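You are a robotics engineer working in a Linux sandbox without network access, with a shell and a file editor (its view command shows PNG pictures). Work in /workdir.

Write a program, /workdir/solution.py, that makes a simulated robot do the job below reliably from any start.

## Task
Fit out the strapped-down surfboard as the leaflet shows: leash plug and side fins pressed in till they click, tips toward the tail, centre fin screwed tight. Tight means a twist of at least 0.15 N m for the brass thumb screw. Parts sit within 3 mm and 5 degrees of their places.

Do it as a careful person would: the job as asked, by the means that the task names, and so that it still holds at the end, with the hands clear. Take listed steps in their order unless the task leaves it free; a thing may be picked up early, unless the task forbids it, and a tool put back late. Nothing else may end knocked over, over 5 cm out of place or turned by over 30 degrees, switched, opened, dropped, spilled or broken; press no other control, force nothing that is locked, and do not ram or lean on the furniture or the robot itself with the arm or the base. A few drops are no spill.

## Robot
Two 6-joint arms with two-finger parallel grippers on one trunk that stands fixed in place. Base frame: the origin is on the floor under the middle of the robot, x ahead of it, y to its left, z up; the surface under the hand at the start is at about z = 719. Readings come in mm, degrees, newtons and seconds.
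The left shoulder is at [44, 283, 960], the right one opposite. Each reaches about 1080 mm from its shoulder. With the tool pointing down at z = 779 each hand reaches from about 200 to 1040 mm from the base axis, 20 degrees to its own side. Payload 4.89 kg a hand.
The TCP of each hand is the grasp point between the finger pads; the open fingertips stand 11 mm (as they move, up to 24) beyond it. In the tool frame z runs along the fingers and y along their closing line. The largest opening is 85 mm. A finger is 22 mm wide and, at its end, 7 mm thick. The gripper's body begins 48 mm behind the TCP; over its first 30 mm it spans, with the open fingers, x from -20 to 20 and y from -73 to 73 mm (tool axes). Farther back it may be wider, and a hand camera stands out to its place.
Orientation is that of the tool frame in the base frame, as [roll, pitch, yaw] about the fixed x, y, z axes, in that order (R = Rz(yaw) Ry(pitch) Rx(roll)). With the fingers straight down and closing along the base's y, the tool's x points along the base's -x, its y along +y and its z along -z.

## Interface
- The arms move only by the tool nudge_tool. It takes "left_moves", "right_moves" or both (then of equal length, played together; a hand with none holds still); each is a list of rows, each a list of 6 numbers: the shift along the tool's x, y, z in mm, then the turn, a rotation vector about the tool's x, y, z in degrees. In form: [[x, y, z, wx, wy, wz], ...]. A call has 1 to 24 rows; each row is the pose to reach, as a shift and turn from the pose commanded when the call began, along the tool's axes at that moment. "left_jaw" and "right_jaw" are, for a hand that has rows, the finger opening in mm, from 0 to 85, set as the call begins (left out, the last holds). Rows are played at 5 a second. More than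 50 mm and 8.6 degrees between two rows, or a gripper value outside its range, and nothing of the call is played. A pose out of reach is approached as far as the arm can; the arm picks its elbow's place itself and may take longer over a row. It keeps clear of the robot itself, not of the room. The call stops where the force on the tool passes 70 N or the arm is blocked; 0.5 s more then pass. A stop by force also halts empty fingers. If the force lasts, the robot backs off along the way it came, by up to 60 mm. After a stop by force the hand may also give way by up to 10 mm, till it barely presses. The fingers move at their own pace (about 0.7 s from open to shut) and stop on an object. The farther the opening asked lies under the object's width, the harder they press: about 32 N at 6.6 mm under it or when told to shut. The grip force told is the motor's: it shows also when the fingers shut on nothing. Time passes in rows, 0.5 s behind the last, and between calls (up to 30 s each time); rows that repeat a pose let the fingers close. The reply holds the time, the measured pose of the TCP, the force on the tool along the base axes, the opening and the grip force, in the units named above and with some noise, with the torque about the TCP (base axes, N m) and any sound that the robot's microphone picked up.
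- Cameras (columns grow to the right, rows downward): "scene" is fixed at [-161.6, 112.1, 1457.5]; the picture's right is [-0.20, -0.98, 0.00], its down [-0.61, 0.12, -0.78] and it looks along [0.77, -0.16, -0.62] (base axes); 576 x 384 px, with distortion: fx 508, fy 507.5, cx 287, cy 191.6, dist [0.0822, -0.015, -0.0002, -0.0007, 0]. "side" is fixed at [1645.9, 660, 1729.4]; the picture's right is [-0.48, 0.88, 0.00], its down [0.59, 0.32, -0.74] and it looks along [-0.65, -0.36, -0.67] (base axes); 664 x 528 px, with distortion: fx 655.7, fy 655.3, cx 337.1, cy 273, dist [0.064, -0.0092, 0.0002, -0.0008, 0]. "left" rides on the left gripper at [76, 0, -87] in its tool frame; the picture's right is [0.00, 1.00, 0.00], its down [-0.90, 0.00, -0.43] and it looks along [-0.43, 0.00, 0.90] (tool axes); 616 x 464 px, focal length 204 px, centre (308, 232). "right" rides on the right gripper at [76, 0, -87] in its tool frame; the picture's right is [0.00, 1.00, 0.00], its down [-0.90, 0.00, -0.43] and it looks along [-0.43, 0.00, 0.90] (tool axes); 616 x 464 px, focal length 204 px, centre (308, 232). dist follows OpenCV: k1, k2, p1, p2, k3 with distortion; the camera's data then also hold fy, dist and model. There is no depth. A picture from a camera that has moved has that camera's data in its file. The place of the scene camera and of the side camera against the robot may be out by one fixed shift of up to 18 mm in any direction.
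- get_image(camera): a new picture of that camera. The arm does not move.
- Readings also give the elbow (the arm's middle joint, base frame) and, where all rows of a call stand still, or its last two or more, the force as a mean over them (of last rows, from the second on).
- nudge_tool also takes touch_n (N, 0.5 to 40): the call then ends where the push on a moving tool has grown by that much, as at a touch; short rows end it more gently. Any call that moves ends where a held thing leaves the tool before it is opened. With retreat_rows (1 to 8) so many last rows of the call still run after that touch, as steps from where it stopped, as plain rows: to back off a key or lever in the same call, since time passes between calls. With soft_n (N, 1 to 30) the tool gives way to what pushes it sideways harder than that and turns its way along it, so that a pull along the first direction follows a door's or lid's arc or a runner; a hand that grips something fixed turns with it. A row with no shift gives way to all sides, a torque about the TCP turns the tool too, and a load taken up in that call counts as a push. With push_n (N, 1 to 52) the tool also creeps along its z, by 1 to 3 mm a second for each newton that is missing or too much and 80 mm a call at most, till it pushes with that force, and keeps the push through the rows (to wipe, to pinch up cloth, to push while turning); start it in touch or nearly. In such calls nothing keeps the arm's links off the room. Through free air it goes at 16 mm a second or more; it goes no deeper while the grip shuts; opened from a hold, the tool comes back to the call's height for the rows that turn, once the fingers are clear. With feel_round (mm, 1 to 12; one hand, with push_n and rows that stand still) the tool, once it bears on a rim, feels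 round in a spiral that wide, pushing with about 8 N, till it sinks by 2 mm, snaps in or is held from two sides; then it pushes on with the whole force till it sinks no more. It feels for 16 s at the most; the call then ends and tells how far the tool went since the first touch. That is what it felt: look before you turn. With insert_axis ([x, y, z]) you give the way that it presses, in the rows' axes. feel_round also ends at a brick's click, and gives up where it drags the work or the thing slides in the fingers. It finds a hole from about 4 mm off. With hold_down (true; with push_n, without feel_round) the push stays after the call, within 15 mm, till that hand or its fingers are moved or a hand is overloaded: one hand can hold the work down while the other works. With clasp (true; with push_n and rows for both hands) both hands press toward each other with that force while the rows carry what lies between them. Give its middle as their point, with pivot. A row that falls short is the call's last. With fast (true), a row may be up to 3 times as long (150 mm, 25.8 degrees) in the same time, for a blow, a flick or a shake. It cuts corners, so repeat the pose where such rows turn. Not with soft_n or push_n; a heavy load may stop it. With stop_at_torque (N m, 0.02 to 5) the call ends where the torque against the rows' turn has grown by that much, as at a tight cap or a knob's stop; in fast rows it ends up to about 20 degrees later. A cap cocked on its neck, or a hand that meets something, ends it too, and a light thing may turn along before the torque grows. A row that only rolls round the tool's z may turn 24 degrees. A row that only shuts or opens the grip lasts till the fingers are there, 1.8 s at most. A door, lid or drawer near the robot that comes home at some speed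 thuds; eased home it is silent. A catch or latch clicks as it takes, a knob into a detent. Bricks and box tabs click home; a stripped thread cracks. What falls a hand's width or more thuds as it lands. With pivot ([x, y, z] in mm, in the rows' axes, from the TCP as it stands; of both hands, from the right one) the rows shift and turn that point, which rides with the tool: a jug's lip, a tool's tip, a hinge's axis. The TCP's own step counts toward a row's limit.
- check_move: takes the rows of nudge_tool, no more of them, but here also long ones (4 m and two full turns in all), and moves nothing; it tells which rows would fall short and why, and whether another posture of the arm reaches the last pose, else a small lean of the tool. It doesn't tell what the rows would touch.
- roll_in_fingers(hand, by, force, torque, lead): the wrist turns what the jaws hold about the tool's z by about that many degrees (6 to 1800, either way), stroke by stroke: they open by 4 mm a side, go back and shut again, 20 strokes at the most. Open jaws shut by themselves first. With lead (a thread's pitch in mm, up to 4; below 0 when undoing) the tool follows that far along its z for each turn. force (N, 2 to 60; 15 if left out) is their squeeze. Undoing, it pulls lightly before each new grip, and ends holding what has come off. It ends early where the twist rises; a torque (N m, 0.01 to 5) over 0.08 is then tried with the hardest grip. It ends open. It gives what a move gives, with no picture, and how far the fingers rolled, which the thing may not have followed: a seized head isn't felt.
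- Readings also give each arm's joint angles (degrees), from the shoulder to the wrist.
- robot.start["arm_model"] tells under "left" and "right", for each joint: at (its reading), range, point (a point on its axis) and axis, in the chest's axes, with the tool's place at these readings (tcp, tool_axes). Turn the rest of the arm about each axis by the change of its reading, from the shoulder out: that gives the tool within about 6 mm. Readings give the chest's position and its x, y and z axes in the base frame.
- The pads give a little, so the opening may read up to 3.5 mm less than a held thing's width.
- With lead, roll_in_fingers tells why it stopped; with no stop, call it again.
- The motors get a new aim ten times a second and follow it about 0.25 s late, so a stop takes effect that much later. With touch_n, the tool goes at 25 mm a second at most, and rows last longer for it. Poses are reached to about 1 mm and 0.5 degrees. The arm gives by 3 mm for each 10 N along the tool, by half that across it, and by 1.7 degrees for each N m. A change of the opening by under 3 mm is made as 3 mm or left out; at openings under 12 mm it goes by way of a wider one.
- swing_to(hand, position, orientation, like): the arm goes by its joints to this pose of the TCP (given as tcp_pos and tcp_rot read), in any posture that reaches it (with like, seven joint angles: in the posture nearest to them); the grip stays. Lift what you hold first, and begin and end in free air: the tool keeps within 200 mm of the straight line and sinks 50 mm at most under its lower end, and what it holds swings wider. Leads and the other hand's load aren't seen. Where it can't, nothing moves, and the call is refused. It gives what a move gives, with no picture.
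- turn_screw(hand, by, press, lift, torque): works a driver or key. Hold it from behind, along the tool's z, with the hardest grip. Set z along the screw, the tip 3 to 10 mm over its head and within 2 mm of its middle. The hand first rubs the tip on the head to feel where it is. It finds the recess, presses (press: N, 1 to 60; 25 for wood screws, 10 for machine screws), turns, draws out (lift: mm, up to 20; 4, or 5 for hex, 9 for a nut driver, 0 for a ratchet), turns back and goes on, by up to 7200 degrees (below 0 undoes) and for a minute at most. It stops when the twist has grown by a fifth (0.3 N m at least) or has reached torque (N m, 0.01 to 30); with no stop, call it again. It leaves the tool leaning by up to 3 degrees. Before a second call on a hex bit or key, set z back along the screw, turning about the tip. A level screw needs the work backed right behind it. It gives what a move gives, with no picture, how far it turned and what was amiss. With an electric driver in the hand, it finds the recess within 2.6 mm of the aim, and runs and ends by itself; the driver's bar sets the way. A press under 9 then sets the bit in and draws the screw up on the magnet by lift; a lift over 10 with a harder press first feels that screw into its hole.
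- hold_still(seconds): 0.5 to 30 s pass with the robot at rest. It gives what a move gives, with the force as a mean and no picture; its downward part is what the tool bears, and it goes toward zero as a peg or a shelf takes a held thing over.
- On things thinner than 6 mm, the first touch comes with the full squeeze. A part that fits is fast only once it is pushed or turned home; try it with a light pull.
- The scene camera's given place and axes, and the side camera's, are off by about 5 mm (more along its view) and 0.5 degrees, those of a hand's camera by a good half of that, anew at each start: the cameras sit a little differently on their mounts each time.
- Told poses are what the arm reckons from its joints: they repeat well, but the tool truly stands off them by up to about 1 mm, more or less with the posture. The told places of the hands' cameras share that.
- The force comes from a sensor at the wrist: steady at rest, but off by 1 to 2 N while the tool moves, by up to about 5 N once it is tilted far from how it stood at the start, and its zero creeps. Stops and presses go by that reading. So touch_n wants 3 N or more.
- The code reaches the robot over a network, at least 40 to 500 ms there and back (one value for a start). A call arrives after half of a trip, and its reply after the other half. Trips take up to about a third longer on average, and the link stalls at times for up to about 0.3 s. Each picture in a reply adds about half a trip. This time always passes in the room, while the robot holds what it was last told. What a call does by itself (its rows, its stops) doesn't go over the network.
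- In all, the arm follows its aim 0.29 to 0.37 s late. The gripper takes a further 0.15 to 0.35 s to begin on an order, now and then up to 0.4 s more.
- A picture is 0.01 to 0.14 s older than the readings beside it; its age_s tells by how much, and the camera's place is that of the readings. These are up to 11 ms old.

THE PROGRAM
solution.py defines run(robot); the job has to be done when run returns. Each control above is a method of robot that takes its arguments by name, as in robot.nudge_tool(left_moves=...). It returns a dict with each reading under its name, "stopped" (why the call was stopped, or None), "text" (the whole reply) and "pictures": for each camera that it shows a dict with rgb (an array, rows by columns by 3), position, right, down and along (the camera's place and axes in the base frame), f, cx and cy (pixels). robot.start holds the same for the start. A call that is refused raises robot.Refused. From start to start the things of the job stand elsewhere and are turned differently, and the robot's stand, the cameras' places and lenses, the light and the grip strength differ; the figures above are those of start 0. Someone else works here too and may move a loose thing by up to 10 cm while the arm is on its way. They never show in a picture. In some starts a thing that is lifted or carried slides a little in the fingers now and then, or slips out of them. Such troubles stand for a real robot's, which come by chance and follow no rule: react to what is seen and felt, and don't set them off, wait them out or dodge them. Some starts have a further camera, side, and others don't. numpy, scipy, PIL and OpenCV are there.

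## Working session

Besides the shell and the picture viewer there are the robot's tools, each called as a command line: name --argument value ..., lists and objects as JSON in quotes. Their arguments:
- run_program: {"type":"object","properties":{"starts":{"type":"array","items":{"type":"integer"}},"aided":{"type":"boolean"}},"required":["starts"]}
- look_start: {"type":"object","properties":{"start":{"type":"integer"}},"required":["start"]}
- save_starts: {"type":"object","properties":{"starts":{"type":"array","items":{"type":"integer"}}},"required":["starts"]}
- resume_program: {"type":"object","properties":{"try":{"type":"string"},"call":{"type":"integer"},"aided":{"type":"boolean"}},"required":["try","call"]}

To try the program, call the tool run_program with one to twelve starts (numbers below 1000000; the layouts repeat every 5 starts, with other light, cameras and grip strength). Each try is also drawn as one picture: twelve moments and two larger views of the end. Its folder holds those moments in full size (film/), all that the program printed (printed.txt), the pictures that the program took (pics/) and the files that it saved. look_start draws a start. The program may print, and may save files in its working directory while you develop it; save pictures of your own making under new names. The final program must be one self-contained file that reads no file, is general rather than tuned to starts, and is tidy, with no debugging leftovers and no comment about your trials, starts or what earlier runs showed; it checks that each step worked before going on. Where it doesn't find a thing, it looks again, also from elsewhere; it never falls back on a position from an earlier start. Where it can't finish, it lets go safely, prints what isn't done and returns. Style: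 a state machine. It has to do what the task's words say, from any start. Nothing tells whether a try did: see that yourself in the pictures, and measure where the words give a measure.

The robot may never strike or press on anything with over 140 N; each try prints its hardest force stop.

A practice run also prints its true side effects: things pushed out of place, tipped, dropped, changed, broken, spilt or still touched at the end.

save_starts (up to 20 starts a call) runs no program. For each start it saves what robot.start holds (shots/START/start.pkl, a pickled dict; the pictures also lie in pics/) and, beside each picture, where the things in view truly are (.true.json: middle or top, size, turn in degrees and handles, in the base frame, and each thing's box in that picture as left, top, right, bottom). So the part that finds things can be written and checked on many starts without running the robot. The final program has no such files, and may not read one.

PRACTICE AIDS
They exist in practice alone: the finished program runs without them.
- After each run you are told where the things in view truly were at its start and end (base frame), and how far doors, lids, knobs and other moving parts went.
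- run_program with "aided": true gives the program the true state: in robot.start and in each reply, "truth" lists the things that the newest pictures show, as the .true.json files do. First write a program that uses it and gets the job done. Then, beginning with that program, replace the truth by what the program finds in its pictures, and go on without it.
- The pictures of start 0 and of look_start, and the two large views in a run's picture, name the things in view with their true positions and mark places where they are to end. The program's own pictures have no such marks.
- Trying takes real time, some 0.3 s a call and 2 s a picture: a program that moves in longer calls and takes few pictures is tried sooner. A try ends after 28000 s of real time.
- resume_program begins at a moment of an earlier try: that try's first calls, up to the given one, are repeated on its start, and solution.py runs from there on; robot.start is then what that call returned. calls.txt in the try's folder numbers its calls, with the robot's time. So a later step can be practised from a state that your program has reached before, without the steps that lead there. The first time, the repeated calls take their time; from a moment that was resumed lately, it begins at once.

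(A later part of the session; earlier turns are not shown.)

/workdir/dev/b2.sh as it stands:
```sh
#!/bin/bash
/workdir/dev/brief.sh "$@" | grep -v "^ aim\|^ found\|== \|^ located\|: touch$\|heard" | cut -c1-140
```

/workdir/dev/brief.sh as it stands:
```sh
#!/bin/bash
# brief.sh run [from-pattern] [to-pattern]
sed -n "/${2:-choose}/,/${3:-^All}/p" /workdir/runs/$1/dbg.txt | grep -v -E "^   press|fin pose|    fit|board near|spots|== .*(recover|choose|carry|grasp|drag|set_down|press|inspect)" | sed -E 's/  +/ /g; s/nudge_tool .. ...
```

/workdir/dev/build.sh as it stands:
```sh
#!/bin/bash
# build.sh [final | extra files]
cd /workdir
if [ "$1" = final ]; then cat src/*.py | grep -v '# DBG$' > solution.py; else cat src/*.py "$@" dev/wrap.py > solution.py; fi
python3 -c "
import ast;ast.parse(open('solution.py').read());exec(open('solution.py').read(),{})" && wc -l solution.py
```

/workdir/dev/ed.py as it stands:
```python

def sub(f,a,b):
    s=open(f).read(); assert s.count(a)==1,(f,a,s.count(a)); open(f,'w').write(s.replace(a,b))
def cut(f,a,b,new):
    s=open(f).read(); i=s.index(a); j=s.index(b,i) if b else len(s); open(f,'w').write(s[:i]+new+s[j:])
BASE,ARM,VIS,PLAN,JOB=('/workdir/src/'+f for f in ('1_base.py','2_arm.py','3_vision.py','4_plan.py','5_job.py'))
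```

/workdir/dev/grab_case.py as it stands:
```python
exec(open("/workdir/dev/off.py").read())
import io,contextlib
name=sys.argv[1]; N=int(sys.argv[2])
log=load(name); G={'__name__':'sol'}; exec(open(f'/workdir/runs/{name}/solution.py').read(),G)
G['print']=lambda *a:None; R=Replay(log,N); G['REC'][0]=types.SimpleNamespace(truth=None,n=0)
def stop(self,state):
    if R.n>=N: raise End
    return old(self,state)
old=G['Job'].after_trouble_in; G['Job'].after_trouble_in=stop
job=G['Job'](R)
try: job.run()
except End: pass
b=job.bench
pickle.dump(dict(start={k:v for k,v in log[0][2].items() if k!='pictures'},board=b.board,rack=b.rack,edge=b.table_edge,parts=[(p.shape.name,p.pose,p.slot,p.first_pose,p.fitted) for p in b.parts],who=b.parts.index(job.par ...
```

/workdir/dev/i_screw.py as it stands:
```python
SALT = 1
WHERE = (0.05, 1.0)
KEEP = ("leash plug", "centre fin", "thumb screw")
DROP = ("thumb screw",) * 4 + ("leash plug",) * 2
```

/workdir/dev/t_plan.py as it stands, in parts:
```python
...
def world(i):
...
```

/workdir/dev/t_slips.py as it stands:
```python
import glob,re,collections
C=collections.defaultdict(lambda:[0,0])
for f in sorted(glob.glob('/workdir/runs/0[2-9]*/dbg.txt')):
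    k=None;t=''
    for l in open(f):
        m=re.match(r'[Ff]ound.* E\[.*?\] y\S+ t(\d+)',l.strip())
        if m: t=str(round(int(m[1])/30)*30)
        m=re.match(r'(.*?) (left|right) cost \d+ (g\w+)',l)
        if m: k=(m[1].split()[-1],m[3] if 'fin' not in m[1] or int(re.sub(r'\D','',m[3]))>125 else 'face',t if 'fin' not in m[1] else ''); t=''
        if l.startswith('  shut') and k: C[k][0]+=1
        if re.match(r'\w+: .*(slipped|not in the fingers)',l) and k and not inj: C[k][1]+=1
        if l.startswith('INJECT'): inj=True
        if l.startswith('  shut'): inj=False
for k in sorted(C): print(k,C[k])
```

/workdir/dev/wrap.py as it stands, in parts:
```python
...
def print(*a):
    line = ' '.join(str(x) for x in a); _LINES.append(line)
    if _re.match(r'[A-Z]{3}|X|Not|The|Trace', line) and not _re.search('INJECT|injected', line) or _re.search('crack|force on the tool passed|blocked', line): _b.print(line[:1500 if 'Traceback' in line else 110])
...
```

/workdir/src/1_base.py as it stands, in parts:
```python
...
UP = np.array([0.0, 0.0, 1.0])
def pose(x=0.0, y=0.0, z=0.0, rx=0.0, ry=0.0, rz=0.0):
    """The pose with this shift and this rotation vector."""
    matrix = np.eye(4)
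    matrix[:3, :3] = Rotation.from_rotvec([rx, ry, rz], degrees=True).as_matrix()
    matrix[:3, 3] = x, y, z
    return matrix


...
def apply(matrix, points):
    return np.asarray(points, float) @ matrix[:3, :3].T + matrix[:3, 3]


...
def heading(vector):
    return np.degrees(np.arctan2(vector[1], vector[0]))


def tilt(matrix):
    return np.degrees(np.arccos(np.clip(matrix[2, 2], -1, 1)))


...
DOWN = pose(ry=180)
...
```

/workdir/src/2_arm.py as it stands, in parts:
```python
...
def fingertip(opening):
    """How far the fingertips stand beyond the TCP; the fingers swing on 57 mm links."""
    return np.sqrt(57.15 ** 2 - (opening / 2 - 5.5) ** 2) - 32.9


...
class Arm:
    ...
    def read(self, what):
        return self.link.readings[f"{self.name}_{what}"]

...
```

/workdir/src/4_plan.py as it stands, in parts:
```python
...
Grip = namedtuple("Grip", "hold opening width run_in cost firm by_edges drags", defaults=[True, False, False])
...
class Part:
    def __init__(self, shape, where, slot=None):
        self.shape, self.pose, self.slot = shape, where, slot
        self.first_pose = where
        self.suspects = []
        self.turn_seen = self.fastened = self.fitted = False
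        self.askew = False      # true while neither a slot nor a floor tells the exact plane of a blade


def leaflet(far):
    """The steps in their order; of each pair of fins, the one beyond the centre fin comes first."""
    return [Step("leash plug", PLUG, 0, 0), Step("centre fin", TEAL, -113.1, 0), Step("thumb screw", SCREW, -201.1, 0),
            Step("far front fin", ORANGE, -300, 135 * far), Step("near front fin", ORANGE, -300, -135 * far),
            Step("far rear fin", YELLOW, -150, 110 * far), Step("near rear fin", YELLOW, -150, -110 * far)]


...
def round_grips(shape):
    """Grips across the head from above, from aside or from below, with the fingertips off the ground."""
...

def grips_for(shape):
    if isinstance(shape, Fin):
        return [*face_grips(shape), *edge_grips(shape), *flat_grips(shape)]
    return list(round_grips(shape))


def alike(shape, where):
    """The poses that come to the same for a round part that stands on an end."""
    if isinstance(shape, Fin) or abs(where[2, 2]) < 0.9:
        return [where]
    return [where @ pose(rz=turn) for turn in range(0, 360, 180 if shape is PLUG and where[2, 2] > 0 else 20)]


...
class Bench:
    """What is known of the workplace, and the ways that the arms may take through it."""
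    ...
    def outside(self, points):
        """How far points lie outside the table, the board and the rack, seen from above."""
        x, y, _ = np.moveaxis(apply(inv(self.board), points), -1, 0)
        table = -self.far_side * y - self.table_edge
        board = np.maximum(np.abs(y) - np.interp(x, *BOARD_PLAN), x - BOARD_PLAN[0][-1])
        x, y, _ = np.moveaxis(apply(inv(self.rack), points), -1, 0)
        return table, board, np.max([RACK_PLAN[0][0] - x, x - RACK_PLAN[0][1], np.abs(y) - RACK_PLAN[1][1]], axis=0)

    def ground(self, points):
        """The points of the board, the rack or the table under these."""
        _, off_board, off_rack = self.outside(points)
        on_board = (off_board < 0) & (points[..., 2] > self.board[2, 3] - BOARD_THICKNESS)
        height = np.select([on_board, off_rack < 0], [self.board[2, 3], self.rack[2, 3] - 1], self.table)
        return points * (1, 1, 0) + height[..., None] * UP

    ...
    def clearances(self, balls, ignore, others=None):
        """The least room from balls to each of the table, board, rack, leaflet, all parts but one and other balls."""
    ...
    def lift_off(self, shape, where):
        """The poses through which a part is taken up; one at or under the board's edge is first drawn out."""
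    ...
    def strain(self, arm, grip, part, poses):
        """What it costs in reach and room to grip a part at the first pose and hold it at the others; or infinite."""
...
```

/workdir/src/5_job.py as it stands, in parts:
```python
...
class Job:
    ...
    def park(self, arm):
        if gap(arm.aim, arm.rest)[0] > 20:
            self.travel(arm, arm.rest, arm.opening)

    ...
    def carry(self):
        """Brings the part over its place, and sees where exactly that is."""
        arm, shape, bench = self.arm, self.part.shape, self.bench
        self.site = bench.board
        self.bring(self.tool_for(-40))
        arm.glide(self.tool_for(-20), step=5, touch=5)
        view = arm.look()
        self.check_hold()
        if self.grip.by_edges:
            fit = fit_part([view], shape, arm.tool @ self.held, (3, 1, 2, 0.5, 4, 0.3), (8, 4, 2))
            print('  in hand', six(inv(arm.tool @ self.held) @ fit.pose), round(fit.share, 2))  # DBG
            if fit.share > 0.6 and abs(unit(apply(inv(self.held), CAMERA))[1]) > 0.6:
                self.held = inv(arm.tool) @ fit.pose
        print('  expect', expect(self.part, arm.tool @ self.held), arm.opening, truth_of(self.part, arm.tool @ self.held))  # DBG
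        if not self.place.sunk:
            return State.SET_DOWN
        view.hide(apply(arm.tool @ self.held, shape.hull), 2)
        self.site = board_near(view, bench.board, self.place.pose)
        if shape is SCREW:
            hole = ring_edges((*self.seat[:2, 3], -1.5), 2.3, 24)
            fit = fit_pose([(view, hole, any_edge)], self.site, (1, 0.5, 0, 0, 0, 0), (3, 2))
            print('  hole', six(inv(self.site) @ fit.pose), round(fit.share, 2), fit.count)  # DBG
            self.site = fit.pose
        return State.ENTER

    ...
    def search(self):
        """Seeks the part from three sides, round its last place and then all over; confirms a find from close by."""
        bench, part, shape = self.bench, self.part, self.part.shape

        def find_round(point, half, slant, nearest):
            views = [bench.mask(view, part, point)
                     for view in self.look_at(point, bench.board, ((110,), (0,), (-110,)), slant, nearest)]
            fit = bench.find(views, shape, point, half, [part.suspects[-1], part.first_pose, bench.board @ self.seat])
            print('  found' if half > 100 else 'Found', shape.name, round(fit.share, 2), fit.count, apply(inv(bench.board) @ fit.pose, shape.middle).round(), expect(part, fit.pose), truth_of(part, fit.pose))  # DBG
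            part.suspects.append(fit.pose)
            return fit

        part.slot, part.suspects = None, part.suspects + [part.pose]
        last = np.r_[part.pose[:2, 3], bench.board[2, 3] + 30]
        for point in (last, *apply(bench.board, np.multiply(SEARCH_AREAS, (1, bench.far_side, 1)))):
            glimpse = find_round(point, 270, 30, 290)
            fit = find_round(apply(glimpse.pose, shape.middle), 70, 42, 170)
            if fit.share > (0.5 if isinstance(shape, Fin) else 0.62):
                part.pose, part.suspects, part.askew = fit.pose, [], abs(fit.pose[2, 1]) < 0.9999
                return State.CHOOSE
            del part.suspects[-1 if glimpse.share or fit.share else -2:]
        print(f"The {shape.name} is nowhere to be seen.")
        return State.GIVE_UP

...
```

run_program --starts '[115,116,117,118,119]' --aided true

```text
start 115: the program ran to its end; ended at 2147 s after 726 calls; force stops 0; side effects: none; picture: runs/043_start115/film.png
truly, at the start (base frame, mm): teal centre fin middle [439.0, -121.0, 798.0], turned -129.0 degrees; orange side fin middle [386.0, -103.0, 787.0], turned -129.0 degrees; orange side fin middle [510.0, -203.0, 787.0], turned -129.0 degrees; yellow side fin middle [346.0, -68.0, 776.0], turned -129.0 degrees; yellow side fin middle [470.0, -168.0, 776.0], turned -129.0 degrees; brass thumb screw middle [415.0, 11.0, 741.0], turned -129.0 degrees; red leash plug middle [465.0, -30.0, 746.0], turned -133.0 degrees; leaflet middle [791.0, -195.0, 852.0], turned -130.0 degrees
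truly, at the end (base frame, mm): teal centre fin middle [787.0, 201.0, 869.0], turned -129.0 degrees; orange side fin middle [386.0, -103.0, 787.0], turned -129.0 degrees; orange side fin middle [510.0, -203.0, 787.0], turned -129.0 degrees; yellow side fin middle [346.0, -68.0, 776.0], turned -129.0 degrees; yellow side fin middle [470.0, -168.0, 776.0], turned -129.0 degrees; brass thumb screw middle [829.0, 231.0, 821.0], turned 161.0 degrees; red leash plug middle [710.0, 106.0, 803.0], turned 51.0 degrees
CARRY: the part slipped out of the left hand
CARRY: the part slipped out of the left hand
INSPECT: the teal centre fin is not seen in its place
LOCATE: the thumb screw is no longer where it was
CARRY: the part slipped out of the left hand
CARRY: the part slipped out of the left hand
CHOOSE: no hand can bring the thumb screw to its place
CHOOSE: no hand can bring the thumb screw to its place
CHOOSE: no hand can bring the thumb screw to its place
CHOOSE: no hand can bring the thumb screw to its place
SKIP thumb screw
Not done: thumb screw
snaps 1 tight 0

start 116: the program ran to its end; ended at 1414 s after 442 calls; force stops 0; side effects: none; picture: runs/043_start116/film.png
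truly, at the start (base frame, mm): teal centre fin middle [485.0, -61.0, 794.0], turned -122.0 degrees; orange side fin middle [429.0, -50.0, 783.0], turned -122.0 degrees; orange side fin middle [564.0, -134.0, 783.0], turned -122.0 degrees; yellow side fin middle [386.0, -20.0, 773.0], turned -122.0 degrees; yellow side fin middle [521.0, -104.0, 773.0], turned -122.0 degrees; brass thumb screw middle [444.0, 67.0, 737.0], turned -122.0 degrees; red leash plug middle [494.0, 32.0, 743.0], turned -117.0 degrees; leaflet middle [876.0, -130.0, 848.0], turned -108.0 degrees
truly, at the end (base frame, mm): teal centre fin middle [791.0, 300.0, 866.0], turned -122.0 degrees; orange side fin middle [429.0, -50.0, 783.0], turned -122.0 degrees; orange side fin middle [564.0, -134.0, 783.0], turned -122.0 degrees; yellow side fin middle [386.0, -20.0, 773.0], turned -122.0 degrees; yellow side fin middle [521.0, -104.0, 773.0], turned -122.0 degrees; brass thumb screw middle [833.0, 367.0, 809.0], turned 1.0 degrees; red leash plug middle [727.0, 196.0, 800.0], turned -122.0 degrees; truck hanger middle [258.0, -737.0, 795.0], turned -122.0 degrees; leaflet middle [580.0, -878.0, 848.0], turned -122.0 degrees
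snaps 1 tight 1

start 117: the program ran to its end; ended at 2229 s after 707 calls; force stops 0; side effects: none; picture: runs/043_start117/film.png
truly, at the start (base frame, mm): teal centre fin middle [708.0, -456.0, 804.0], turned -99.0 degrees; orange side fin middle [653.0, -467.0, 793.0], turned -99.0 degrees; orange side fin middle [810.0, -492.0, 793.0], turned -99.0 degrees; yellow side fin middle [601.0, -457.0, 782.0], turned -99.0 degrees; yellow side fin middle [758.0, -481.0, 782.0], turned -99.0 degrees; brass thumb screw middle [621.0, -354.0, 746.0], turned -99.0 degrees; red leash plug middle [678.0, -368.0, 752.0], turned -101.0 degrees
truly, at the end (base frame, mm): teal centre fin middle [848.0, -4.0, 875.0], turned -99.0 degrees; orange side fin middle [653.0, -467.0, 793.0], turned -99.0 degrees; orange side fin middle [810.0, -492.0, 793.0], turned -99.0 degrees; yellow side fin middle [601.0, -457.0, 782.0], turned -99.0 degrees; yellow side fin middle [758.0, -481.0, 782.0], turned -99.0 degrees; brass thumb screw middle [861.0, 75.0, 818.0], turned 169.0 degrees; red leash plug middle [830.0, -124.0, 809.0], turned 81.0 degrees
GRASP: the hand met something at the leash plug
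snaps 1 tight 1

start 118: the program ran to its end; ended at 467 s after 140 calls; force stops 0; side effects: none; picture: runs/043_start118/film.png
truly, at the start (base frame, mm): teal centre fin middle [665.0, -516.0, 801.0], turned -104.0 degrees; orange side fin middle [608.0, -522.0, 790.0], turned -104.0 degrees; orange side fin middle [763.0, -560.0, 790.0], turned -104.0 degrees; yellow side fin middle [557.0, -507.0, 779.0], turned -104.0 degrees; yellow side fin middle [712.0, -545.0, 779.0], turned -104.0 degrees; brass thumb screw middle [586.0, -406.0, 743.0], turned -104.0 degrees; red leash plug middle [645.0, -427.0, 749.0], turned -110.0 degrees
truly, at the end (base frame, mm): teal centre fin middle [665.0, -516.0, 801.0], turned -104.0 degrees; orange side fin middle [608.0, -522.0, 790.0], turned -104.0 degrees; orange side fin middle [763.0, -560.0, 790.0], turned -104.0 degrees; yellow side fin middle [557.0, -507.0, 779.0], turned -104.0 degrees; yellow side fin middle [712.0, -545.0, 779.0], turned -104.0 degrees; brass thumb screw middle [586.0, -406.0, 743.0], turned -104.0 degrees; red leash plug middle [750.0, -221.0, 734.0], turned -138.0 degrees
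CHOOSE: no hand can bring the leash plug to its place
CHOOSE: no hand can bring the leash plug to its place
CHOOSE: no hand can bring the leash plug to its place
CHOOSE: no hand can bring the leash plug to its place
SKIP leash plug
Not done: leash plug, centre fin, thumb screw
snaps 0 tight 0

start 119: the program ran to its end; ended at 1498 s after 491 calls; force stops 0; side effects: none; picture: runs/043_start119/film.png
truly, at the start (base frame, mm): teal centre fin middle [462.0, -69.0, 797.0], turned -121.0 degrees; orange side fin middle [406.0, -59.0, 786.0], turned -121.0 degrees; orange side fin middle [543.0, -140.0, 786.0], turned -121.0 degrees; yellow side fin middle [362.0, -30.0, 775.0], turned -121.0 degrees; yellow side fin middle [498.0, -111.0, 775.0], turned -121.0 degrees; brass thumb screw middle [419.0, 59.0, 739.0], turned -121.0 degrees; red leash plug middle [456.0, 25.0, 745.0], turned -123.0 degrees
truly, at the end (base frame, mm): teal centre fin middle [760.0, 298.0, 868.0], turned -121.0 degrees; orange side fin middle [406.0, -59.0, 786.0], turned -121.0 degrees; orange side fin middle [543.0, -140.0, 786.0], turned -121.0 degrees; yellow side fin middle [362.0, -30.0, 775.0], turned -121.0 degrees; yellow side fin middle [498.0, -111.0, 775.0], turned -121.0 degrees; brass thumb screw middle [801.0, 367.0, 811.0], turned -11.0 degrees; red leash plug middle [698.0, 194.0, 802.0], turned 61.0 degrees; truck hanger middle [249.0, -749.0, 798.0], turned -121.0 degrees; leaflet middle [574.0, -884.0, 851.0], turned -121.0 degrees
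snaps 1 tight 1
```

```bash
cd /workdir && dev/b2.sh 043_start115 40 999 | grep -v "^ press\|^ deep\|^ hole\|^Found.* 0.0 0" | tail -42 | cut -c1-120; echo; dev/b2.sh 043_start118 40 999 | head -8 | cut -c1-120; python3 dev/t_slips.py | grep -v "'fin'"
```

```text
Found thumb screw 0.73 166 [133 -80 -85.] E[564 53 735] y180 t180 f720 T[564 53 735] y89 t180 f719
thumb screw left cost 574 g90 lean 45 45 to [-286 -58 11.] 
 shut 22 35 [-0.49 0.38 0.27] [-0.11 0.39 -0.54 0.09 -0.1 -0.21]
 expect E[842 349 840] y-98 t89 f829 22 T[842 349 839] y-10 t90 f824
Found thumb screw 0.73 174 [-282 -52 12.] E[845 347 821] y170 t90 f809 T[846 348 821] y-10 t90 f809
thumb screw left cost 276 g60 lean 60 30 to [-201 0 23.] final
LOCATE: the thumb screw is no longer where it was
Found thumb screw 0.78 192 [-325 -25 12.] E[898 365 821] y108 t90 f810 T[898 365 821] y-162 t90 f808
thumb screw left cost 296 g90 lean 25 65 to [-201 0 23.] final
 shut 23 36 [-0.3 0.51 0.2 ] [-0.25 -0.31 -0.18 0.25 -0 -0.1 ]
INJECT thumb screw [-232 -10 56.]
CARRY: injected
Found thumb screw 0.83 186 [-166 -39 6.] E[784 259 825] y180 t180 f811 T[784 259 825] y-81 t180 f809
thumb screw left cost 575 g90 lean 45 45 to [-286 -58 11.] 
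 shut 23 35 [-0.26 0.16 0.11] [0.03 0.82 0.17 0.01 0.1 0.21]
 #544  row 23 (left hand): the held thing left the tool
CARRY: the part slipped out of the left hand
Found thumb screw 0.73 164 [-295 -64 6.] E[845 375 825] y180 t180 f811 T[846 375 825] y142 t180 f809
thumb screw left cost 576 g90 lean 45 45 to [-286 -58 11.] 
 shut 23 36 [-0.55 0.2 0.13] [-0.16 0.25 -0.06 0.07 0 0.07]
 #576  row 8 (left hand): the held thing left the tool
CARRY: the part slipped out of the left hand
Found thumb screw 0.79 188 [-313 -53 12.] E[874 376 821] y142 t90 f810 T[875 377 821] y53 t90 f807
thumb screw left cost 282 g60 lean 60 30 to [-201 0 23.] final
 shut 22 36 [-0.6 -0.02 -0.08] [0.11 0.41 -0.1 0.16 -0.2 0.02]
INJECT thumb screw [-299 -61 49.]
CARRY: injected
Found thumb screw 0.78 157 [-276 -14 13.] E[880 335 818] y36 t62 f809 T[880 335 818] y18 t62 f798
thumb screw left cost 231 g20 lean 52 10 to [-201 0 23.] final
 shut 23 35 [-0.36 0.26 -0.3 ] [0.22 -0.32 0.06 -0.19 -0.08 0.11]
INJECT thumb screw [-210 -5 65.]
CARRY: injected
Found thumb screw 0.79 183 [-163 17 12.] E[829 231 821] y-20 t90 f809 T[829 231 821] y161 t90 f807
CHOOSE: no hand can bring the thumb screw to its place
Found thumb screw 0.72 167 [-163 17 12.] E[829 231 821] y-20 t90 f809 T[829 231 821] y161 t90 f807
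CHOOSE: no hand can bring the thumb screw to its place
Found thumb screw 0.71 165 [-162 17 12.] E[828 231 821] y-20 t90 f809 T[829 231 821] y161 t90 f807
CHOOSE: no hand can bring the thumb screw to its place
Found thumb screw 0.72 168 [-163 17 12.] E[829 231 821] y-20 t90 f809 T[829 231 821] y161 t90 f807
CHOOSE: no hand can bring the thumb screw to its place
SKIP thumb screw
Not done: thumb screw

right rack 0.6607085 [2.77 -0.81 0.05 0 0 -0.12] 0.8404726735598228 [355 -69 -71 0 0 -0.12]
Edge -0.7877995556353881 0.95 194
leash plug right cost 211 g0 lean 0 0 to [0 0 14.] final
 shut 24 37 [-0.45 0.24 0.58] [0.39 -0.26 -0.3 0 -0.2 0.1 ]
INJECT leash plug [80 -33 26.]
CARRY: injected
Found leash plug 0.92 162 [40 -56 -79.] E[750 -220 733] y-48 t90 f721 T[750 -221 734] y-138 t90 f718
CHOOSE: no hand can bring the leash plug to its place
('plug', 'g0', '') [22, 4]
('plug', 'g0', '0') [20, 1]
('plug', 'g20', '90') [1, 0]
('plug', 'g25', '0') [1, 0]
('plug', 'g40', '90') [2, 0]
('plug', 'g5', '') [6, 0]
('plug', 'g5', '0') [2, 0]
('plug', 'g60', '90') [3, 0]
('plug', 'g90', '150') [1, 0]
('plug', 'g90', '180') [3, 0]
('plug', 'g90', '90') [2, 0]
('screw', 'g0', '') [19, 1]
('screw', 'g0', '0') [2, 0]
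('screw', 'g0', '60') [2, 0]
('screw', 'g20', '') [4, 2]
('screw', 'g20', '60') [1, 0]
('screw', 'g40', '60') [2, 0]
('screw', 'g60', '90') [15, 0]
('screw', 'g90', '') [1, 0]
('screw', 'g90', '180') [16, 5]
('screw', 'g90', '60') [1, 0]
('screw', 'g90', '90') [6, 0]
```

```bash
cd /workdir && export OMP_NUM_THREADS=1; n=$(grep -B1 -m1 "^CHOOSE" runs/043_start118/dbg.txt | head -1 | sed 's/== #\([0-9]*\).*/\1/'); python3 dev/grab_case.py 043_start118 $n; python3 dev/t_case.py 043_start118 | cut -c1-150 | head -30; cat dev/t_cover.py | head -50; cat dev/t_round.py
```

```text
043_start118 leash plug [ 44.96 -48.64 -78.8  -94.17 -49.   -94.17]
['NOPLAN'] 13
places 14 dragable ..............
   right 65  lean 64 s87 e2.5 -11 t3 b8[ 28 -36 -43] x.............
   right 95  lean 52 s165 e0.3 -10 t3 b10[ 29 -46 -33] x.............
   right 95  lean 52 s165 e2.7 -10 t3 b12[ 29 -46 -33] x.............
exec(open('/workdir/dev/t_plan.py').read().split("if __name__")[0])
from multiprocessing import Pool
def chain2(b,step,part):
    out=[]
    for k in range(7):
        part.turn_seen=tilt(part.pose)<3; places=b.places(step,part)
        for a in b.arms: park(a)
        for allowed in (places[:1],places[:2],places[:6],places):
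            move=b.plan(part,allowed)
            if move.cost<(np.inf if allowed is places else LAST_RESORT): break
        else: return out+['NOPLAN']
        c,arm,g,part.pose,place=move
        if c>LAST_RESORT: out.append('!')
        if not b.route(arm,part.pose@g.hold@pose(z=-g.run_in),85): return out+['NOROUTE0']
        arm.aim=arm.within_reach(b.lift_off(part.shape,part.pose)[-1]@g.hold,1)
        if g.drags:
            if any(b.strain(arm,g,part,[w])==np.inf for w in drag_path(part.shape,part.pose,b.board@place.pose)): out.append('short')
            out.append('drag')
        elif not b.route(arm,arm.within_reach(raised(b.board@place.pose@g.hold,40+place.sunk),2),np.mean(g.width),part,inv(g.hold)): return out+['NOROUTE1']
        part.pose=b.board@place.pose
        out.append('%s%d%s'%(arm.name[0],g.cost,'' if place.final else '>%s%d'%('gs'[int(place.sunk>0)],place.pose[0,3])))
        if place.final and g.firm: return out
    return out+['LOOP']
def scene(seed):
    r=np.random.default_rng(seed); i=seed%5; b=world(i); steps=leaflet(b.far_side); k=r.choice([1,3,4,5,6])
    for s in steps[:k]:
        p=[p for p in b.parts if p.shape is s.shape and not p.fitted][0]; p.fitted=True; p.slot=None; p.pose=b.board@pose(s.x,s.y,s.shape.seated)
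    s=steps[k]; p=[p for p in b.parts if p.shape is s.shape and not p.fitted][0]; p.slot=None
    while True:
        x=r.uniform(s.x,200); y=np.interp(x,(s.x,100,350),(s.y,s.y*r.uniform(0.5,1),-69))+r.normal(0,15)
        yaw=r.normal(0,12) if r.random()<0.6 else r.uniform(-180,180); side=r.choice((-90,90))
        w=b.board@pose(x,y,0,rz=yaw)@pose(rx=side)@pose(z=15)
        g=b.ground(apply(w,p.shape.hull))[:,2]; z=b.ground(apply(w,p.shape.middle))[2]
        if g.max()>z: continue
        p.pose=raised(w,z-w[2,3]+3.3)
        if min(b.clearances(np.insert(apply(p.pose,p.shape.hull),3,2,axis=1),p,[]))>0: break
    return b,s,p,(i,s.name,round(x),round(y),round(yaw),int(side))
def one(seed):
    b,s,p,d=scene(seed); t=time.time(); o=chain2(b,s,p)
    return seed,d,o,round(time.time()-t)
if __name__=='__main__':
    R=Pool().map(one,range(int(sys.argv[1])),1)
    for r in R:
        if r[2][-1][0] in 'NL' or len(sys.argv)>2: print(r)
    import collections; print(collections.Counter(r[2][-1] if r[2][-1][0] in 'NL' else len(r[2]) for r in R))
exec(open('/workdir/dev/t_drop.py').read().split("if __name__")[0])
def trial(run,pick,shapes):
    V,boards,log=views_of(run)
    vs=pick(V); b=bench_of(V,boards,vs[0])
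    T=list({(t['name'],tuple(t['centre'])):t for v in vs for t in v.truth}.values())
    b.parts=[p for p in known(b,T,None) if isinstance(p.shape,Fin)]
    for v in vs: b.mask(v,None)
    for sh in shapes:
        t=[t for t in T if sh.name in t['name']][0]; c=np.array(t['centre'])
        ground=b.ground(level_grid(placed(b.board,c)@pose(-60,40),260,3)); t0=time.time()
        spots=round_spots(vs,sh,ground); d=norm((spots-c)[:,:2],axis=1); t1=time.time()
        fits=[best_of([fit_resting(vs,sh,p,1.5) for p in resting_poses(sh,s)]) for s in spots[:2]]
        print(run,sh.name,'t',t['tilt'],'rank',d.argmin(),'of',len(spots),'d %.0f'%d.min(),'%.1f %.1f'%(t1-t0,time.time()-t1),' | '.join('%.2f %d p%.2f t%d'%(f.share,f.count,paint_share(vs,sh,f.pose),round(tilt(f.pose))) for f in fits))
trial('012_start16',lambda V:[v for i,v in V.items() if v.state=='search' and v.arm][:3],[PLUG])
trial('012_start19',lambda V:[v for i,v in V.items() if v.state=='search' and v.arm][:3],[PLUG])
trial('013_start28',lambda V:[v for i,v in V.items() if v.state=='search' and v.arm][:3],[PLUG])
for n in range(14,32,2):
    trial(('012' if n<20 else '013')+'_start%d'%n,lambda V:[v for v in V.values() if v.state=='study_rack'],[PLUG,SCREW])
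```

```bash
cd /workdir && export OMP_NUM_THREADS=1; cat > dev/t_cover2.py <<'E'
exec(open('/workdir/dev/t_cover.py').read().rsplit("if __name__",1)[0])
def scene(seed):
    r=np.random.default_rng(seed); i=seed%5; b=world(i); steps=leaflet(b.far_side); k=r.choice([0,2])
    for s in steps[:k]:
        p=[p for p in b.parts if p.shape is s.shape and not p.fitted][0]; p.fitted=True; p.slot=None; p.pose=b.board@pose(s.x,s.y,s.shape.seated)
    s=steps[k]; p=[p for p in b.parts if p.shape is s.shape][0]; sh=p.shape
    while True:
        x=r.uniform(s.x-60,330); y=np.interp(x,(s.x,0,260),(0,-20*k,-110-30*k))+r.normal(0,45)
        rest=sh.rests[r.choice([0,1,2,2] if k==0 else [1,2,3])]
        g=b.ground(apply(b.board,(x,y,5)))
        p.pose=pose(*g+UP*rest[1],rz=r.uniform(0,360))@pose(ry=-rest[0])@pose(*-sh.middle)
        pts=apply(p.pose,sh.hull); pts[:,2]=g[2]+8
        if b.outside(g)[0]<-10 and min(b.clearances(np.insert(pts,3,0,axis=1),p))>0: break
    return b,s,p,(i,s.name,round(x),round(y),rest[0],round(heading((inv(b.board)@p.pose)[:3,2])))
def one(seed):
    b,s,p,d=scene(seed); t=time.time(); p.askew=True
    for a in b.arms: park(a)
    c=min(b.strain(a,g,p,[w]+b.lift_off(p.shape,w))+g.cost for w in alike(p.shape,p.pose) for a in b.arms for g in grips_for(p.shape))
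    return seed,d,c
if __name__=='__main__':
    R=Pool().map(one,range(int(sys.argv[1])),1)
    print(*[(r[0],*r[1]) for r in R if r[2]==np.inf],sep='\n')
    print(sum(r[2]==np.inf for r in R),sum(5000<r[2]<np.inf for r in R),len(R))
E
time python3 dev/t_cover2.py 400 | tail -1; cat > /tmp/e.py <<'E'
exec(open('/workdir/dev/ed.py').read())
sub(PLAN,'''def grips_for(shape):''','''def skew_grips(shape):
    """Grips aslant or end to end, which only serve to fetch a lying plug or screw out of a corner."""
    tips = [(45, 1), (65, 4), (90, 6), (115, 4), (135, 1)]
    for (lean, beyond), skew, flip in itertools.product(tips, (-60, -30, 30, 60, 90), (0, 180)):
        hold = pose(*shape.middle, rx=skew) @ pose(ry=lean) @ DOWN @ pose(z=beyond - fingertip(24), rz=flip)
        width = 2 * np.abs(apply(inv(hold), shape.hull)[:, 1]).max()
        yield Grip(hold, round(width) + 11, (11.0, 35.0), 26, 600 + abs(skew), False, True)


def grips_for(shape):''')
sub(PLAN,'    return list(round_grips(shape))','    return [*round_grips(shape), *skew_grips(shape)]')
E
python3 /tmp/e.py; time python3 dev/t_cover2.py 400
```

```text
25 14 400
(103, 3, 'thumb screw', -129, 15, 180, -126)
(193, 3, 'thumb screw', -112, 12, 90, -29)
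(393, 3, 'thumb screw', -94, 23, 90, -33)
3 7 400
real	1m36.998s
user	3m11.383s
sys	0m0.580s

real	2m28.519s
user	4m54.060s
sys	0m0.546s
```

```bash
cd /workdir && cat > /tmp/e.py <<'E'
exec(open('/workdir/dev/ed.py').read())
sub(JOB,'''        if self.grip.by_edges:
            play, axes =''','''        if self.grip.by_edges and isinstance(shape, Fin):
            play, axes =''')
sub(PLAN,'# true while neither a slot nor a floor tells the exact plane of a blade','# its lie is known too roughly for a grip by its edges to bring it into a mouth')
sub(JOB,'''                part.pose, part.suspects, part.askew = fit.pose, [], abs(fit.pose[2, 1]) < 0.9999
''','''                part.pose, part.suspects = fit.pose, []
                part.askew = isinstance(shape, Round) or abs(fit.pose[2, 1]) < 0.9999
''')
E
python3 /tmp/e.py; cat > dev/i_skew.py <<'E'
_strain = Bench.strain
def strain(self, arm, grip, part, poses):
    x, y, _ = apply(inv(self.board) @ poses[0], part.shape.middle)
    at_place = min(np.hypot(x + 80, abs(y) - 55), np.hypot(x + 281, abs(y) - 55)) < 22
    if isinstance(part.shape, Round) and 40 < tilt(poses[0]) < 140 and not at_place and not grip.by_edges: return np.inf
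    return _strain(self, arm, grip, part, poses)
Bench.strain = strain
E
sed -i 's/("thumb screw",) \* 4 + ("leash plug",) \* 2/("thumb screw",) * 3 + ("leash plug",) * 3/' dev/i_screw.py; dev/build.sh dev/i_screw.py dev/inject.py dev/i_skew.py; grep -B12 -A3 "^INSPECT" runs/043_start115/dbg.txt | cut -c1-170;  grep -B6 -A1 "^GRASP" runs/043_start117/dbg.txt | cut -c1-170
```

```text
2055 solution.py
   aim [0.  2.8] at [0.06 1.24] -1.8 F [ 0.09 -2.22 -0.07] True
== #348 t=897 press_fin
      #349 nudge_tool ["stopped in row 4 (left hand): the force on the tool changed by as much as was asked; the commanded pose now lies on the row's line, as far along a
   deep (array([-0.62,  0.04]), np.float64(-0.7116758802513825)) [-0.8   0.3   1.35]
   press [ 0.06 -0.08  0.  ] tool over mouth 130.1 F [ 0.51 -0.86  5.5 ] 4.3
== #353 t=906 inspect
  board near [-0.09  0.03 -0.22  0.    0.    0.01] 0.72 112
  sits teal centre fin [-0.1  -0.02  0.08  0.   -0.88  0.  ] 0.13 9 paint 0.74 left [  -8.56 -138.46  173.97] T[787 201 878] y-129 t6 f794
  board near [-0.66  0.48  0.52  0.    0.   -0.01] 0.68 111
  sits teal centre fin [ 2.02 -0.01 -0.19 -0.02 -1.01  0.  ] 0.14 9 paint 0.85 left [ 40.4  141.96 172.24] T[787 201 878] y-129 t6 f794
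  board near [ 0.27 -0.07 -0.45  0.    0.   -0.01] 0.81 131
  sits teal centre fin [ 0.73 -0.01  1.39 -0.   -0.46 -0.  ] 0.23 13 paint 0.85 left [ -50.74 -126.14  172.27] T[787 201 878] y-129 t6 f794
INSPECT: the teal centre fin is not seen in its place
== #360 t=922 recover
== #361 t=925 search
  fin pose 0.7 [ 776.24  189.84  820.31   -7.2    -3.09 -128.01]
== #173 t=488 locate
  located [ -0.26  -0.44   1.74   3.92 -24.88   0.78] 0.86 E[ 827.8 -120.6  820.3] y124.8 t168.5 f809.8 T[ 831 -125  820] y50 t142 f804
  located [ -0.51   0.12  -0.01  -2.37  -3.38 -16.27] 0.8 E[ 827.5 -120.8  820.3] y141.2 t171.6 f810.4 T[ 831 -125  820] y50 t142 f804
== #177 t=514 grasp
      #178 nudge_tool ["stopped in row 6 (right hand): the force on the tool changed by as much as was asked; the commanded pose now lies on the row's line, as far along 
  touched [ 1.1  -3.11  6.79 -4.77 -1.46 -1.36] [-1.1  -0.74  0.5 ]
GRASP: the hand met something at the leash plug
== #178 t=517 recover
```

run_program --starts '[118,120,121,122]' --aided true

```text
start 118: the program ran to its end; ended at 2160 s after 702 calls; force stops 0; side effects: none; picture: runs/044_start118/film.png
truly, at the start (base frame, mm): teal centre fin middle [665.0, -516.0, 801.0], turned -104.0 degrees; orange side fin middle [608.0, -522.0, 790.0], turned -104.0 degrees; orange side fin middle [763.0, -560.0, 790.0], turned -104.0 degrees; yellow side fin middle [557.0, -507.0, 779.0], turned -104.0 degrees; yellow side fin middle [712.0, -545.0, 779.0], turned -104.0 degrees; brass thumb screw middle [586.0, -406.0, 743.0], turned -104.0 degrees; red leash plug middle [645.0, -427.0, 749.0], turned -110.0 degrees
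truly, at the end (base frame, mm): teal centre fin middle [844.0, -78.0, 872.0], turned -104.0 degrees; orange side fin middle [608.0, -522.0, 790.0], turned -104.0 degrees; orange side fin middle [763.0, -560.0, 790.0], turned -104.0 degrees; yellow side fin middle [557.0, -507.0, 779.0], turned -104.0 degrees; yellow side fin middle [712.0, -545.0, 779.0], turned -104.0 degrees; brass thumb screw middle [1056.0, -180.0, 730.0], turned 95.0 degrees; red leash plug middle [815.0, -196.0, 806.0], turned -104.0 degrees
GRASP: the thumb screw is not in the fingers
CARRY: the part slipped out of the left hand
The thumb screw is nowhere to be seen.
SKIP thumb screw
Not done: thumb screw
snaps 1 tight 0

start 120: the program ran to its end; ended at 1825 s after 572 calls; force stops 0; side effects: none; picture: runs/044_start120/film.png
truly, at the start (base frame, mm): teal centre fin middle [439.0, -121.0, 798.0], turned -129.0 degrees; orange side fin middle [386.0, -103.0, 787.0], turned -129.0 degrees; orange side fin middle [510.0, -203.0, 787.0], turned -129.0 degrees; yellow side fin middle [346.0, -68.0, 776.0], turned -129.0 degrees; yellow side fin middle [470.0, -168.0, 776.0], turned -129.0 degrees; brass thumb screw middle [415.0, 11.0, 741.0], turned -129.0 degrees; red leash plug middle [465.0, -30.0, 746.0], turned -133.0 degrees; leaflet middle [791.0, -195.0, 852.0], turned -130.0 degrees
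truly, at the end (base frame, mm): teal centre fin middle [787.0, 200.0, 869.0], turned -129.0 degrees; orange side fin middle [386.0, -103.0, 787.0], turned -129.0 degrees; orange side fin middle [510.0, -203.0, 787.0], turned -129.0 degrees; yellow side fin middle [346.0, -68.0, 776.0], turned -129.0 degrees; yellow side fin middle [470.0, -168.0, 776.0], turned -129.0 degrees; brass thumb screw middle [837.0, 262.0, 813.0], turned -80.0 degrees; red leash plug middle [711.0, 106.0, 803.0], turned -130.0 degrees
LOCATE: the leash plug is no longer where it was
LOCATE: the leash plug is no longer where it was
snaps 1 tight 1

start 121: the program ran to its end; ended at 743 s after 236 calls; force stops 0; side effects: none; picture: runs/044_start121/film.png
truly, at the start (base frame, mm): teal centre fin middle [485.0, -61.0, 794.0], turned -122.0 degrees; orange side fin middle [429.0, -50.0, 783.0], turned -122.0 degrees; orange side fin middle [564.0, -134.0, 783.0], turned -122.0 degrees; yellow side fin middle [386.0, -20.0, 773.0], turned -122.0 degrees; yellow side fin middle [521.0, -104.0, 773.0], turned -122.0 degrees; brass thumb screw middle [444.0, 67.0, 737.0], turned -122.0 degrees; red leash plug middle [494.0, 32.0, 743.0], turned -117.0 degrees; leaflet middle [876.0, -130.0, 848.0], turned -108.0 degrees
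truly, at the end (base frame, mm): teal centre fin middle [485.0, -61.0, 794.0], turned -122.0 degrees; orange side fin middle [429.0, -50.0, 783.0], turned -122.0 degrees; orange side fin middle [564.0, -134.0, 783.0], turned -122.0 degrees; yellow side fin middle [386.0, -20.0, 773.0], turned -122.0 degrees; yellow side fin middle [521.0, -104.0, 773.0], turned -122.0 degrees; brass thumb screw middle [444.0, 67.0, 737.0], turned -122.0 degrees; red leash plug middle [729.0, 228.0, 725.0], turned 20.0 degrees; truck hanger middle [258.0, -737.0, 795.0], turned -122.0 degrees; leaflet middle [580.0, -878.0, 848.0], turned -122.0 degrees
The leash plug is nowhere to be seen.
SKIP leash plug
Not done: leash plug, centre fin, thumb screw
snaps 0 tight 0

start 122: the program ran to its end; ended at 1593 s after 517 calls; force stops 0; side effects: none; picture: runs/044_start122/film.png
truly, at the start (base frame, mm): teal centre fin middle [708.0, -456.0, 804.0], turned -99.0 degrees; orange side fin middle [653.0, -467.0, 793.0], turned -99.0 degrees; orange side fin middle [810.0, -492.0, 793.0], turned -99.0 degrees; yellow side fin middle [601.0, -457.0, 782.0], turned -99.0 degrees; yellow side fin middle [758.0, -481.0, 782.0], turned -99.0 degrees; brass thumb screw middle [621.0, -354.0, 746.0], turned -99.0 degrees; red leash plug middle [678.0, -368.0, 752.0], turned -101.0 degrees
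truly, at the end (base frame, mm): teal centre fin middle [848.0, -4.0, 875.0], turned -99.0 degrees; orange side fin middle [653.0, -467.0, 793.0], turned -99.0 degrees; orange side fin middle [810.0, -492.0, 793.0], turned -99.0 degrees; yellow side fin middle [601.0, -457.0, 782.0], turned -99.0 degrees; yellow side fin middle [758.0, -481.0, 782.0], turned -99.0 degrees; brass thumb screw middle [739.0, 363.0, 827.0], turned 99.0 degrees; red leash plug middle [830.0, -124.0, 809.0], turned 82.0 degrees
ENTER: the teal centre fin touches too early
The thumb screw is nowhere to be seen.
SKIP thumb screw
Not done: thumb screw
snaps 1 tight 0
```

```bash
cd /workdir && for s in 118 121 122; do echo "--- $s"; dev/b2.sh 044_start$s 40 999 | grep -v "^ press\|^ deep\|^ hole\|^Found.* 0.[0-5][0-9]* [0-9]* \[\|injected" | tail -$([ $s = 118 ] && echo 16 || echo 9) | cut -c1-120; done;  python3 dev/t_slips.py | grep -v "'fin'" | grep E; grep -h "^INJECT\|^Found" runs/04[234]*/dbg.txt | grep -A1 "^INJECT [lt]" | grep -v "^--" | paste - - | python3 -c "
import sys,re,numpy as np
R=[]
for l in sys.stdin:
    v=re.findall(r'\[(.*?)\]',l); a,b=(np.array(x.split(),float) for x in v[:2])
    if float(re.search(r'(plug|screw) ([01]\.\d+)',l)[2])>0.6: R.append((l[7],int(a[0]),int(a[2]),int(np.hypot(*(a-b)[:2]))))
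print(*[' '.join(map(str,r)) for r in sorted(R)],sep=' | ')"
```

```text
--- 118
Found thumb screw 0.8 194 [-282 -50 12.] E[830 80 824 ] y76 t90 f812 T[831 81 824] y166 t90 f812
thumb screw left cost 267 g60 lean 60 30 to [-201 0 23.] final
 shut 23 38 [-0.66 0.85 0.82] [0.5 0.41 -0.1 -0.09 0.1 -0 ]
INJECT thumb screw [-270 -39 49.]
Found thumb screw 0.72 160 [-294 4 6.] E[888 89 828] y-128 t180 f813 T[889 89 827] y-147 t180 f812
thumb screw right cost 577 g90 lean 45 45 to [-287 -55 11.] 
 shut 23 38 [-0.41 0.1 0.59] [0.23 -0.22 -0.11 -0.08 0.1 -0.02]
 expect E[825 80 842] y-103 t90 f831 23 T[826 82 842] y166 t90 f826
Found thumb screw 0.79 194 [-282 -64 12.] E[817 83 824 ] y78 t90 f812 T[818 84 823] y167 t90 f809
thumb screw left cost 267 g60 lean 60 30 to [-201 0 23.] final
 shut 22 38 [-0.4 0.66 0.48] [-0.36 0.06 0.01 -0.11 -0.2 0.12]
 #544  row 12 (left hand): the held thing left the tool
CARRY: the part slipped out of the left hand
The thumb screw is nowhere to be seen.
SKIP thumb screw
Not done: thumb screw
--- 121
leash plug left cost 211 g0 lean 0 0 to [0 0 14.] final
 shut 24 40 [-0.2 0.32 0.77] [0.04 -0.1 -0.26 0.1 0 0 ]
INJECT leash plug [52 -22 51.]
The leash plug is nowhere to be seen.
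SKIP leash plug
Not done: leash plug,, thumb screw
--- 122
 shut 23 43 [0.55 -0.1 0.88] [-0.03 0.3 0.21 0.08 0 -0.08]
 expect E[818 152 846] y38 t90 f835 22 T[821 171 846] y-10 t90 f832
Found thumb screw 0.71 171 [-280 -55 12.] E[821 171 827] y-98 t90 f815 T[821 172 827] y-10 t90 f813
thumb screw left cost 294 g90 lean 45 45 to [-201 -0 23.] final
 shut 23 44 [-0.18 -0.89 0.8 ] [0.27 -0.46 -0.62 -0.32 -0 0.02]
INJECT thumb screw [-260 -51 54.]
The thumb screw is nowhere to be seen.
SKIP thumb screw
Not done: thumb screw
('plug', 'g630E', '90') [2, 0]
('screw', 'g630E', '60') [1, 0]
('screw', 'g630E', '90') [2, 1]
l -65 55 2 | l -44 55 25 | l -31 55 22 | l -20 69 23 | l -16 69 20 | l -13 55 88 | l 0 45 19 | l 4 55 23 | l 9 69 22 | l 18 51 7 | l 23 45 18 | l 47 45 20 | l 47 45 122 | l 49 46 69 | l 63 51 30 | l 78 24 47 | l 80 26 46 | l 81 -36 15 | l 84 13 37 | l 144 -18 37 | l 144 -18 63 | l 146 -17 92 | l 175 -18 54 | l 175 -17 16 | l 190 -17 23 | l 215 -18 46 | t -299 49 52 | t -280 49 99 | t -270 49 49 | t -261 49 39 | t -257 49 79 | t -232 56 72 | t -230 55 54 | t -219 57 37 | t -217 57 41 | t -215 58 32 | t -215 58 39 | t -215 58 42 | t -215 58 59 | t -212 57 267 | t -210 65 51 | t -208 82 15 | t -201 63 90 | t -168 54 50 | t -149 70 86 | t -96 63 23 | t -96 64 139 | t -44 64 58 | t -17 63 68 | t 9 63 74 | t 74 53 60 | t 74 53 134 | t 105 8 31 | t 160 -11 43
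```

```bash
cd /workdir && export OMP_NUM_THREADS=1; rm dev/cases/find_042_start105.pkl; timeout 550 python3 dev/grab_finds.py 044_start122; python3 dev/t_find.py old | grep 044_
```

```text
044_start122 30
250 044_start122 #348 thumb  h70 MISS s0.47 n109 e12 (array([-466., -166.,   12.]), 90)
251 044_start122 #359 thumb  h270 FALSE s0.67 n152 e743 (array([-466., -166.,   12.]), 90)
253 044_start122 #386 thumb  h270 FALSE s0.56 n81 e741 (array([-466., -166.,   12.]), 90)
255 044_start122 #404 thumb  h270 FALSE s0.61 n87 e734 (array([-466., -166.,   12.]), 90)
257 044_start122 #423 thumb  h270 FALSE s0.58 n104 e924 (array([-466., -166.,   12.]), 90)
260 044_start122 #453 thumb  h70 MISS s0.55 n151 e2 (array([-466., -166.,   12.]), 90)
261 044_start122 #464 thumb  h270 FALSE s0.69 n137 e729 (array([-466., -166.,   12.]), 90)
265 044_start122 #506 thumb  h270 FALSE s0.58 n101 e731 (array([-466., -166.,   12.]), 90)
```

```bash
cd /workdir && export OMP_NUM_THREADS=1; python3 dev/t_find.py show 250 260 | cut -c1-150; python3 -c "
import cv2; a=cv2.imread('/tmp/a.png'); cv2.imwrite('/tmp/a.png',cv2.resize(a,None,fx=.8,fy=.8))"
```

```text
  spots [25.    8.03  4.44  4.44  1.79  0.26]
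    fit 0.0 0 [-462.59 -171.36   19.      0.      0.     99.09] 0
    fit 0.0 0 [-429.59 -222.36  -71.7     0.      0.     99.09] 0
    fit 0.0 0 [-434.25 -226.14  -78.8    30.6   -86.17   30.6 ] 90
(0.47186147186147187, 109) 12.22739239215174
  spots [24.96  8.8   5.91  2.9   2.38  0.49]
    fit 0.55 151 [-462.21 -180.4    11.9    84.48  -56.61   82.14] 90
    fit 0.57 115 [-461.2  -170.34   15.31  -58.62  -14.47  -96.36] 53
    fit 0.54 148 [-463.45 -179.41   11.9    81.07  -60.82   81.07] 90
(0.551094890510949, 151) 1.9088200975280603
```

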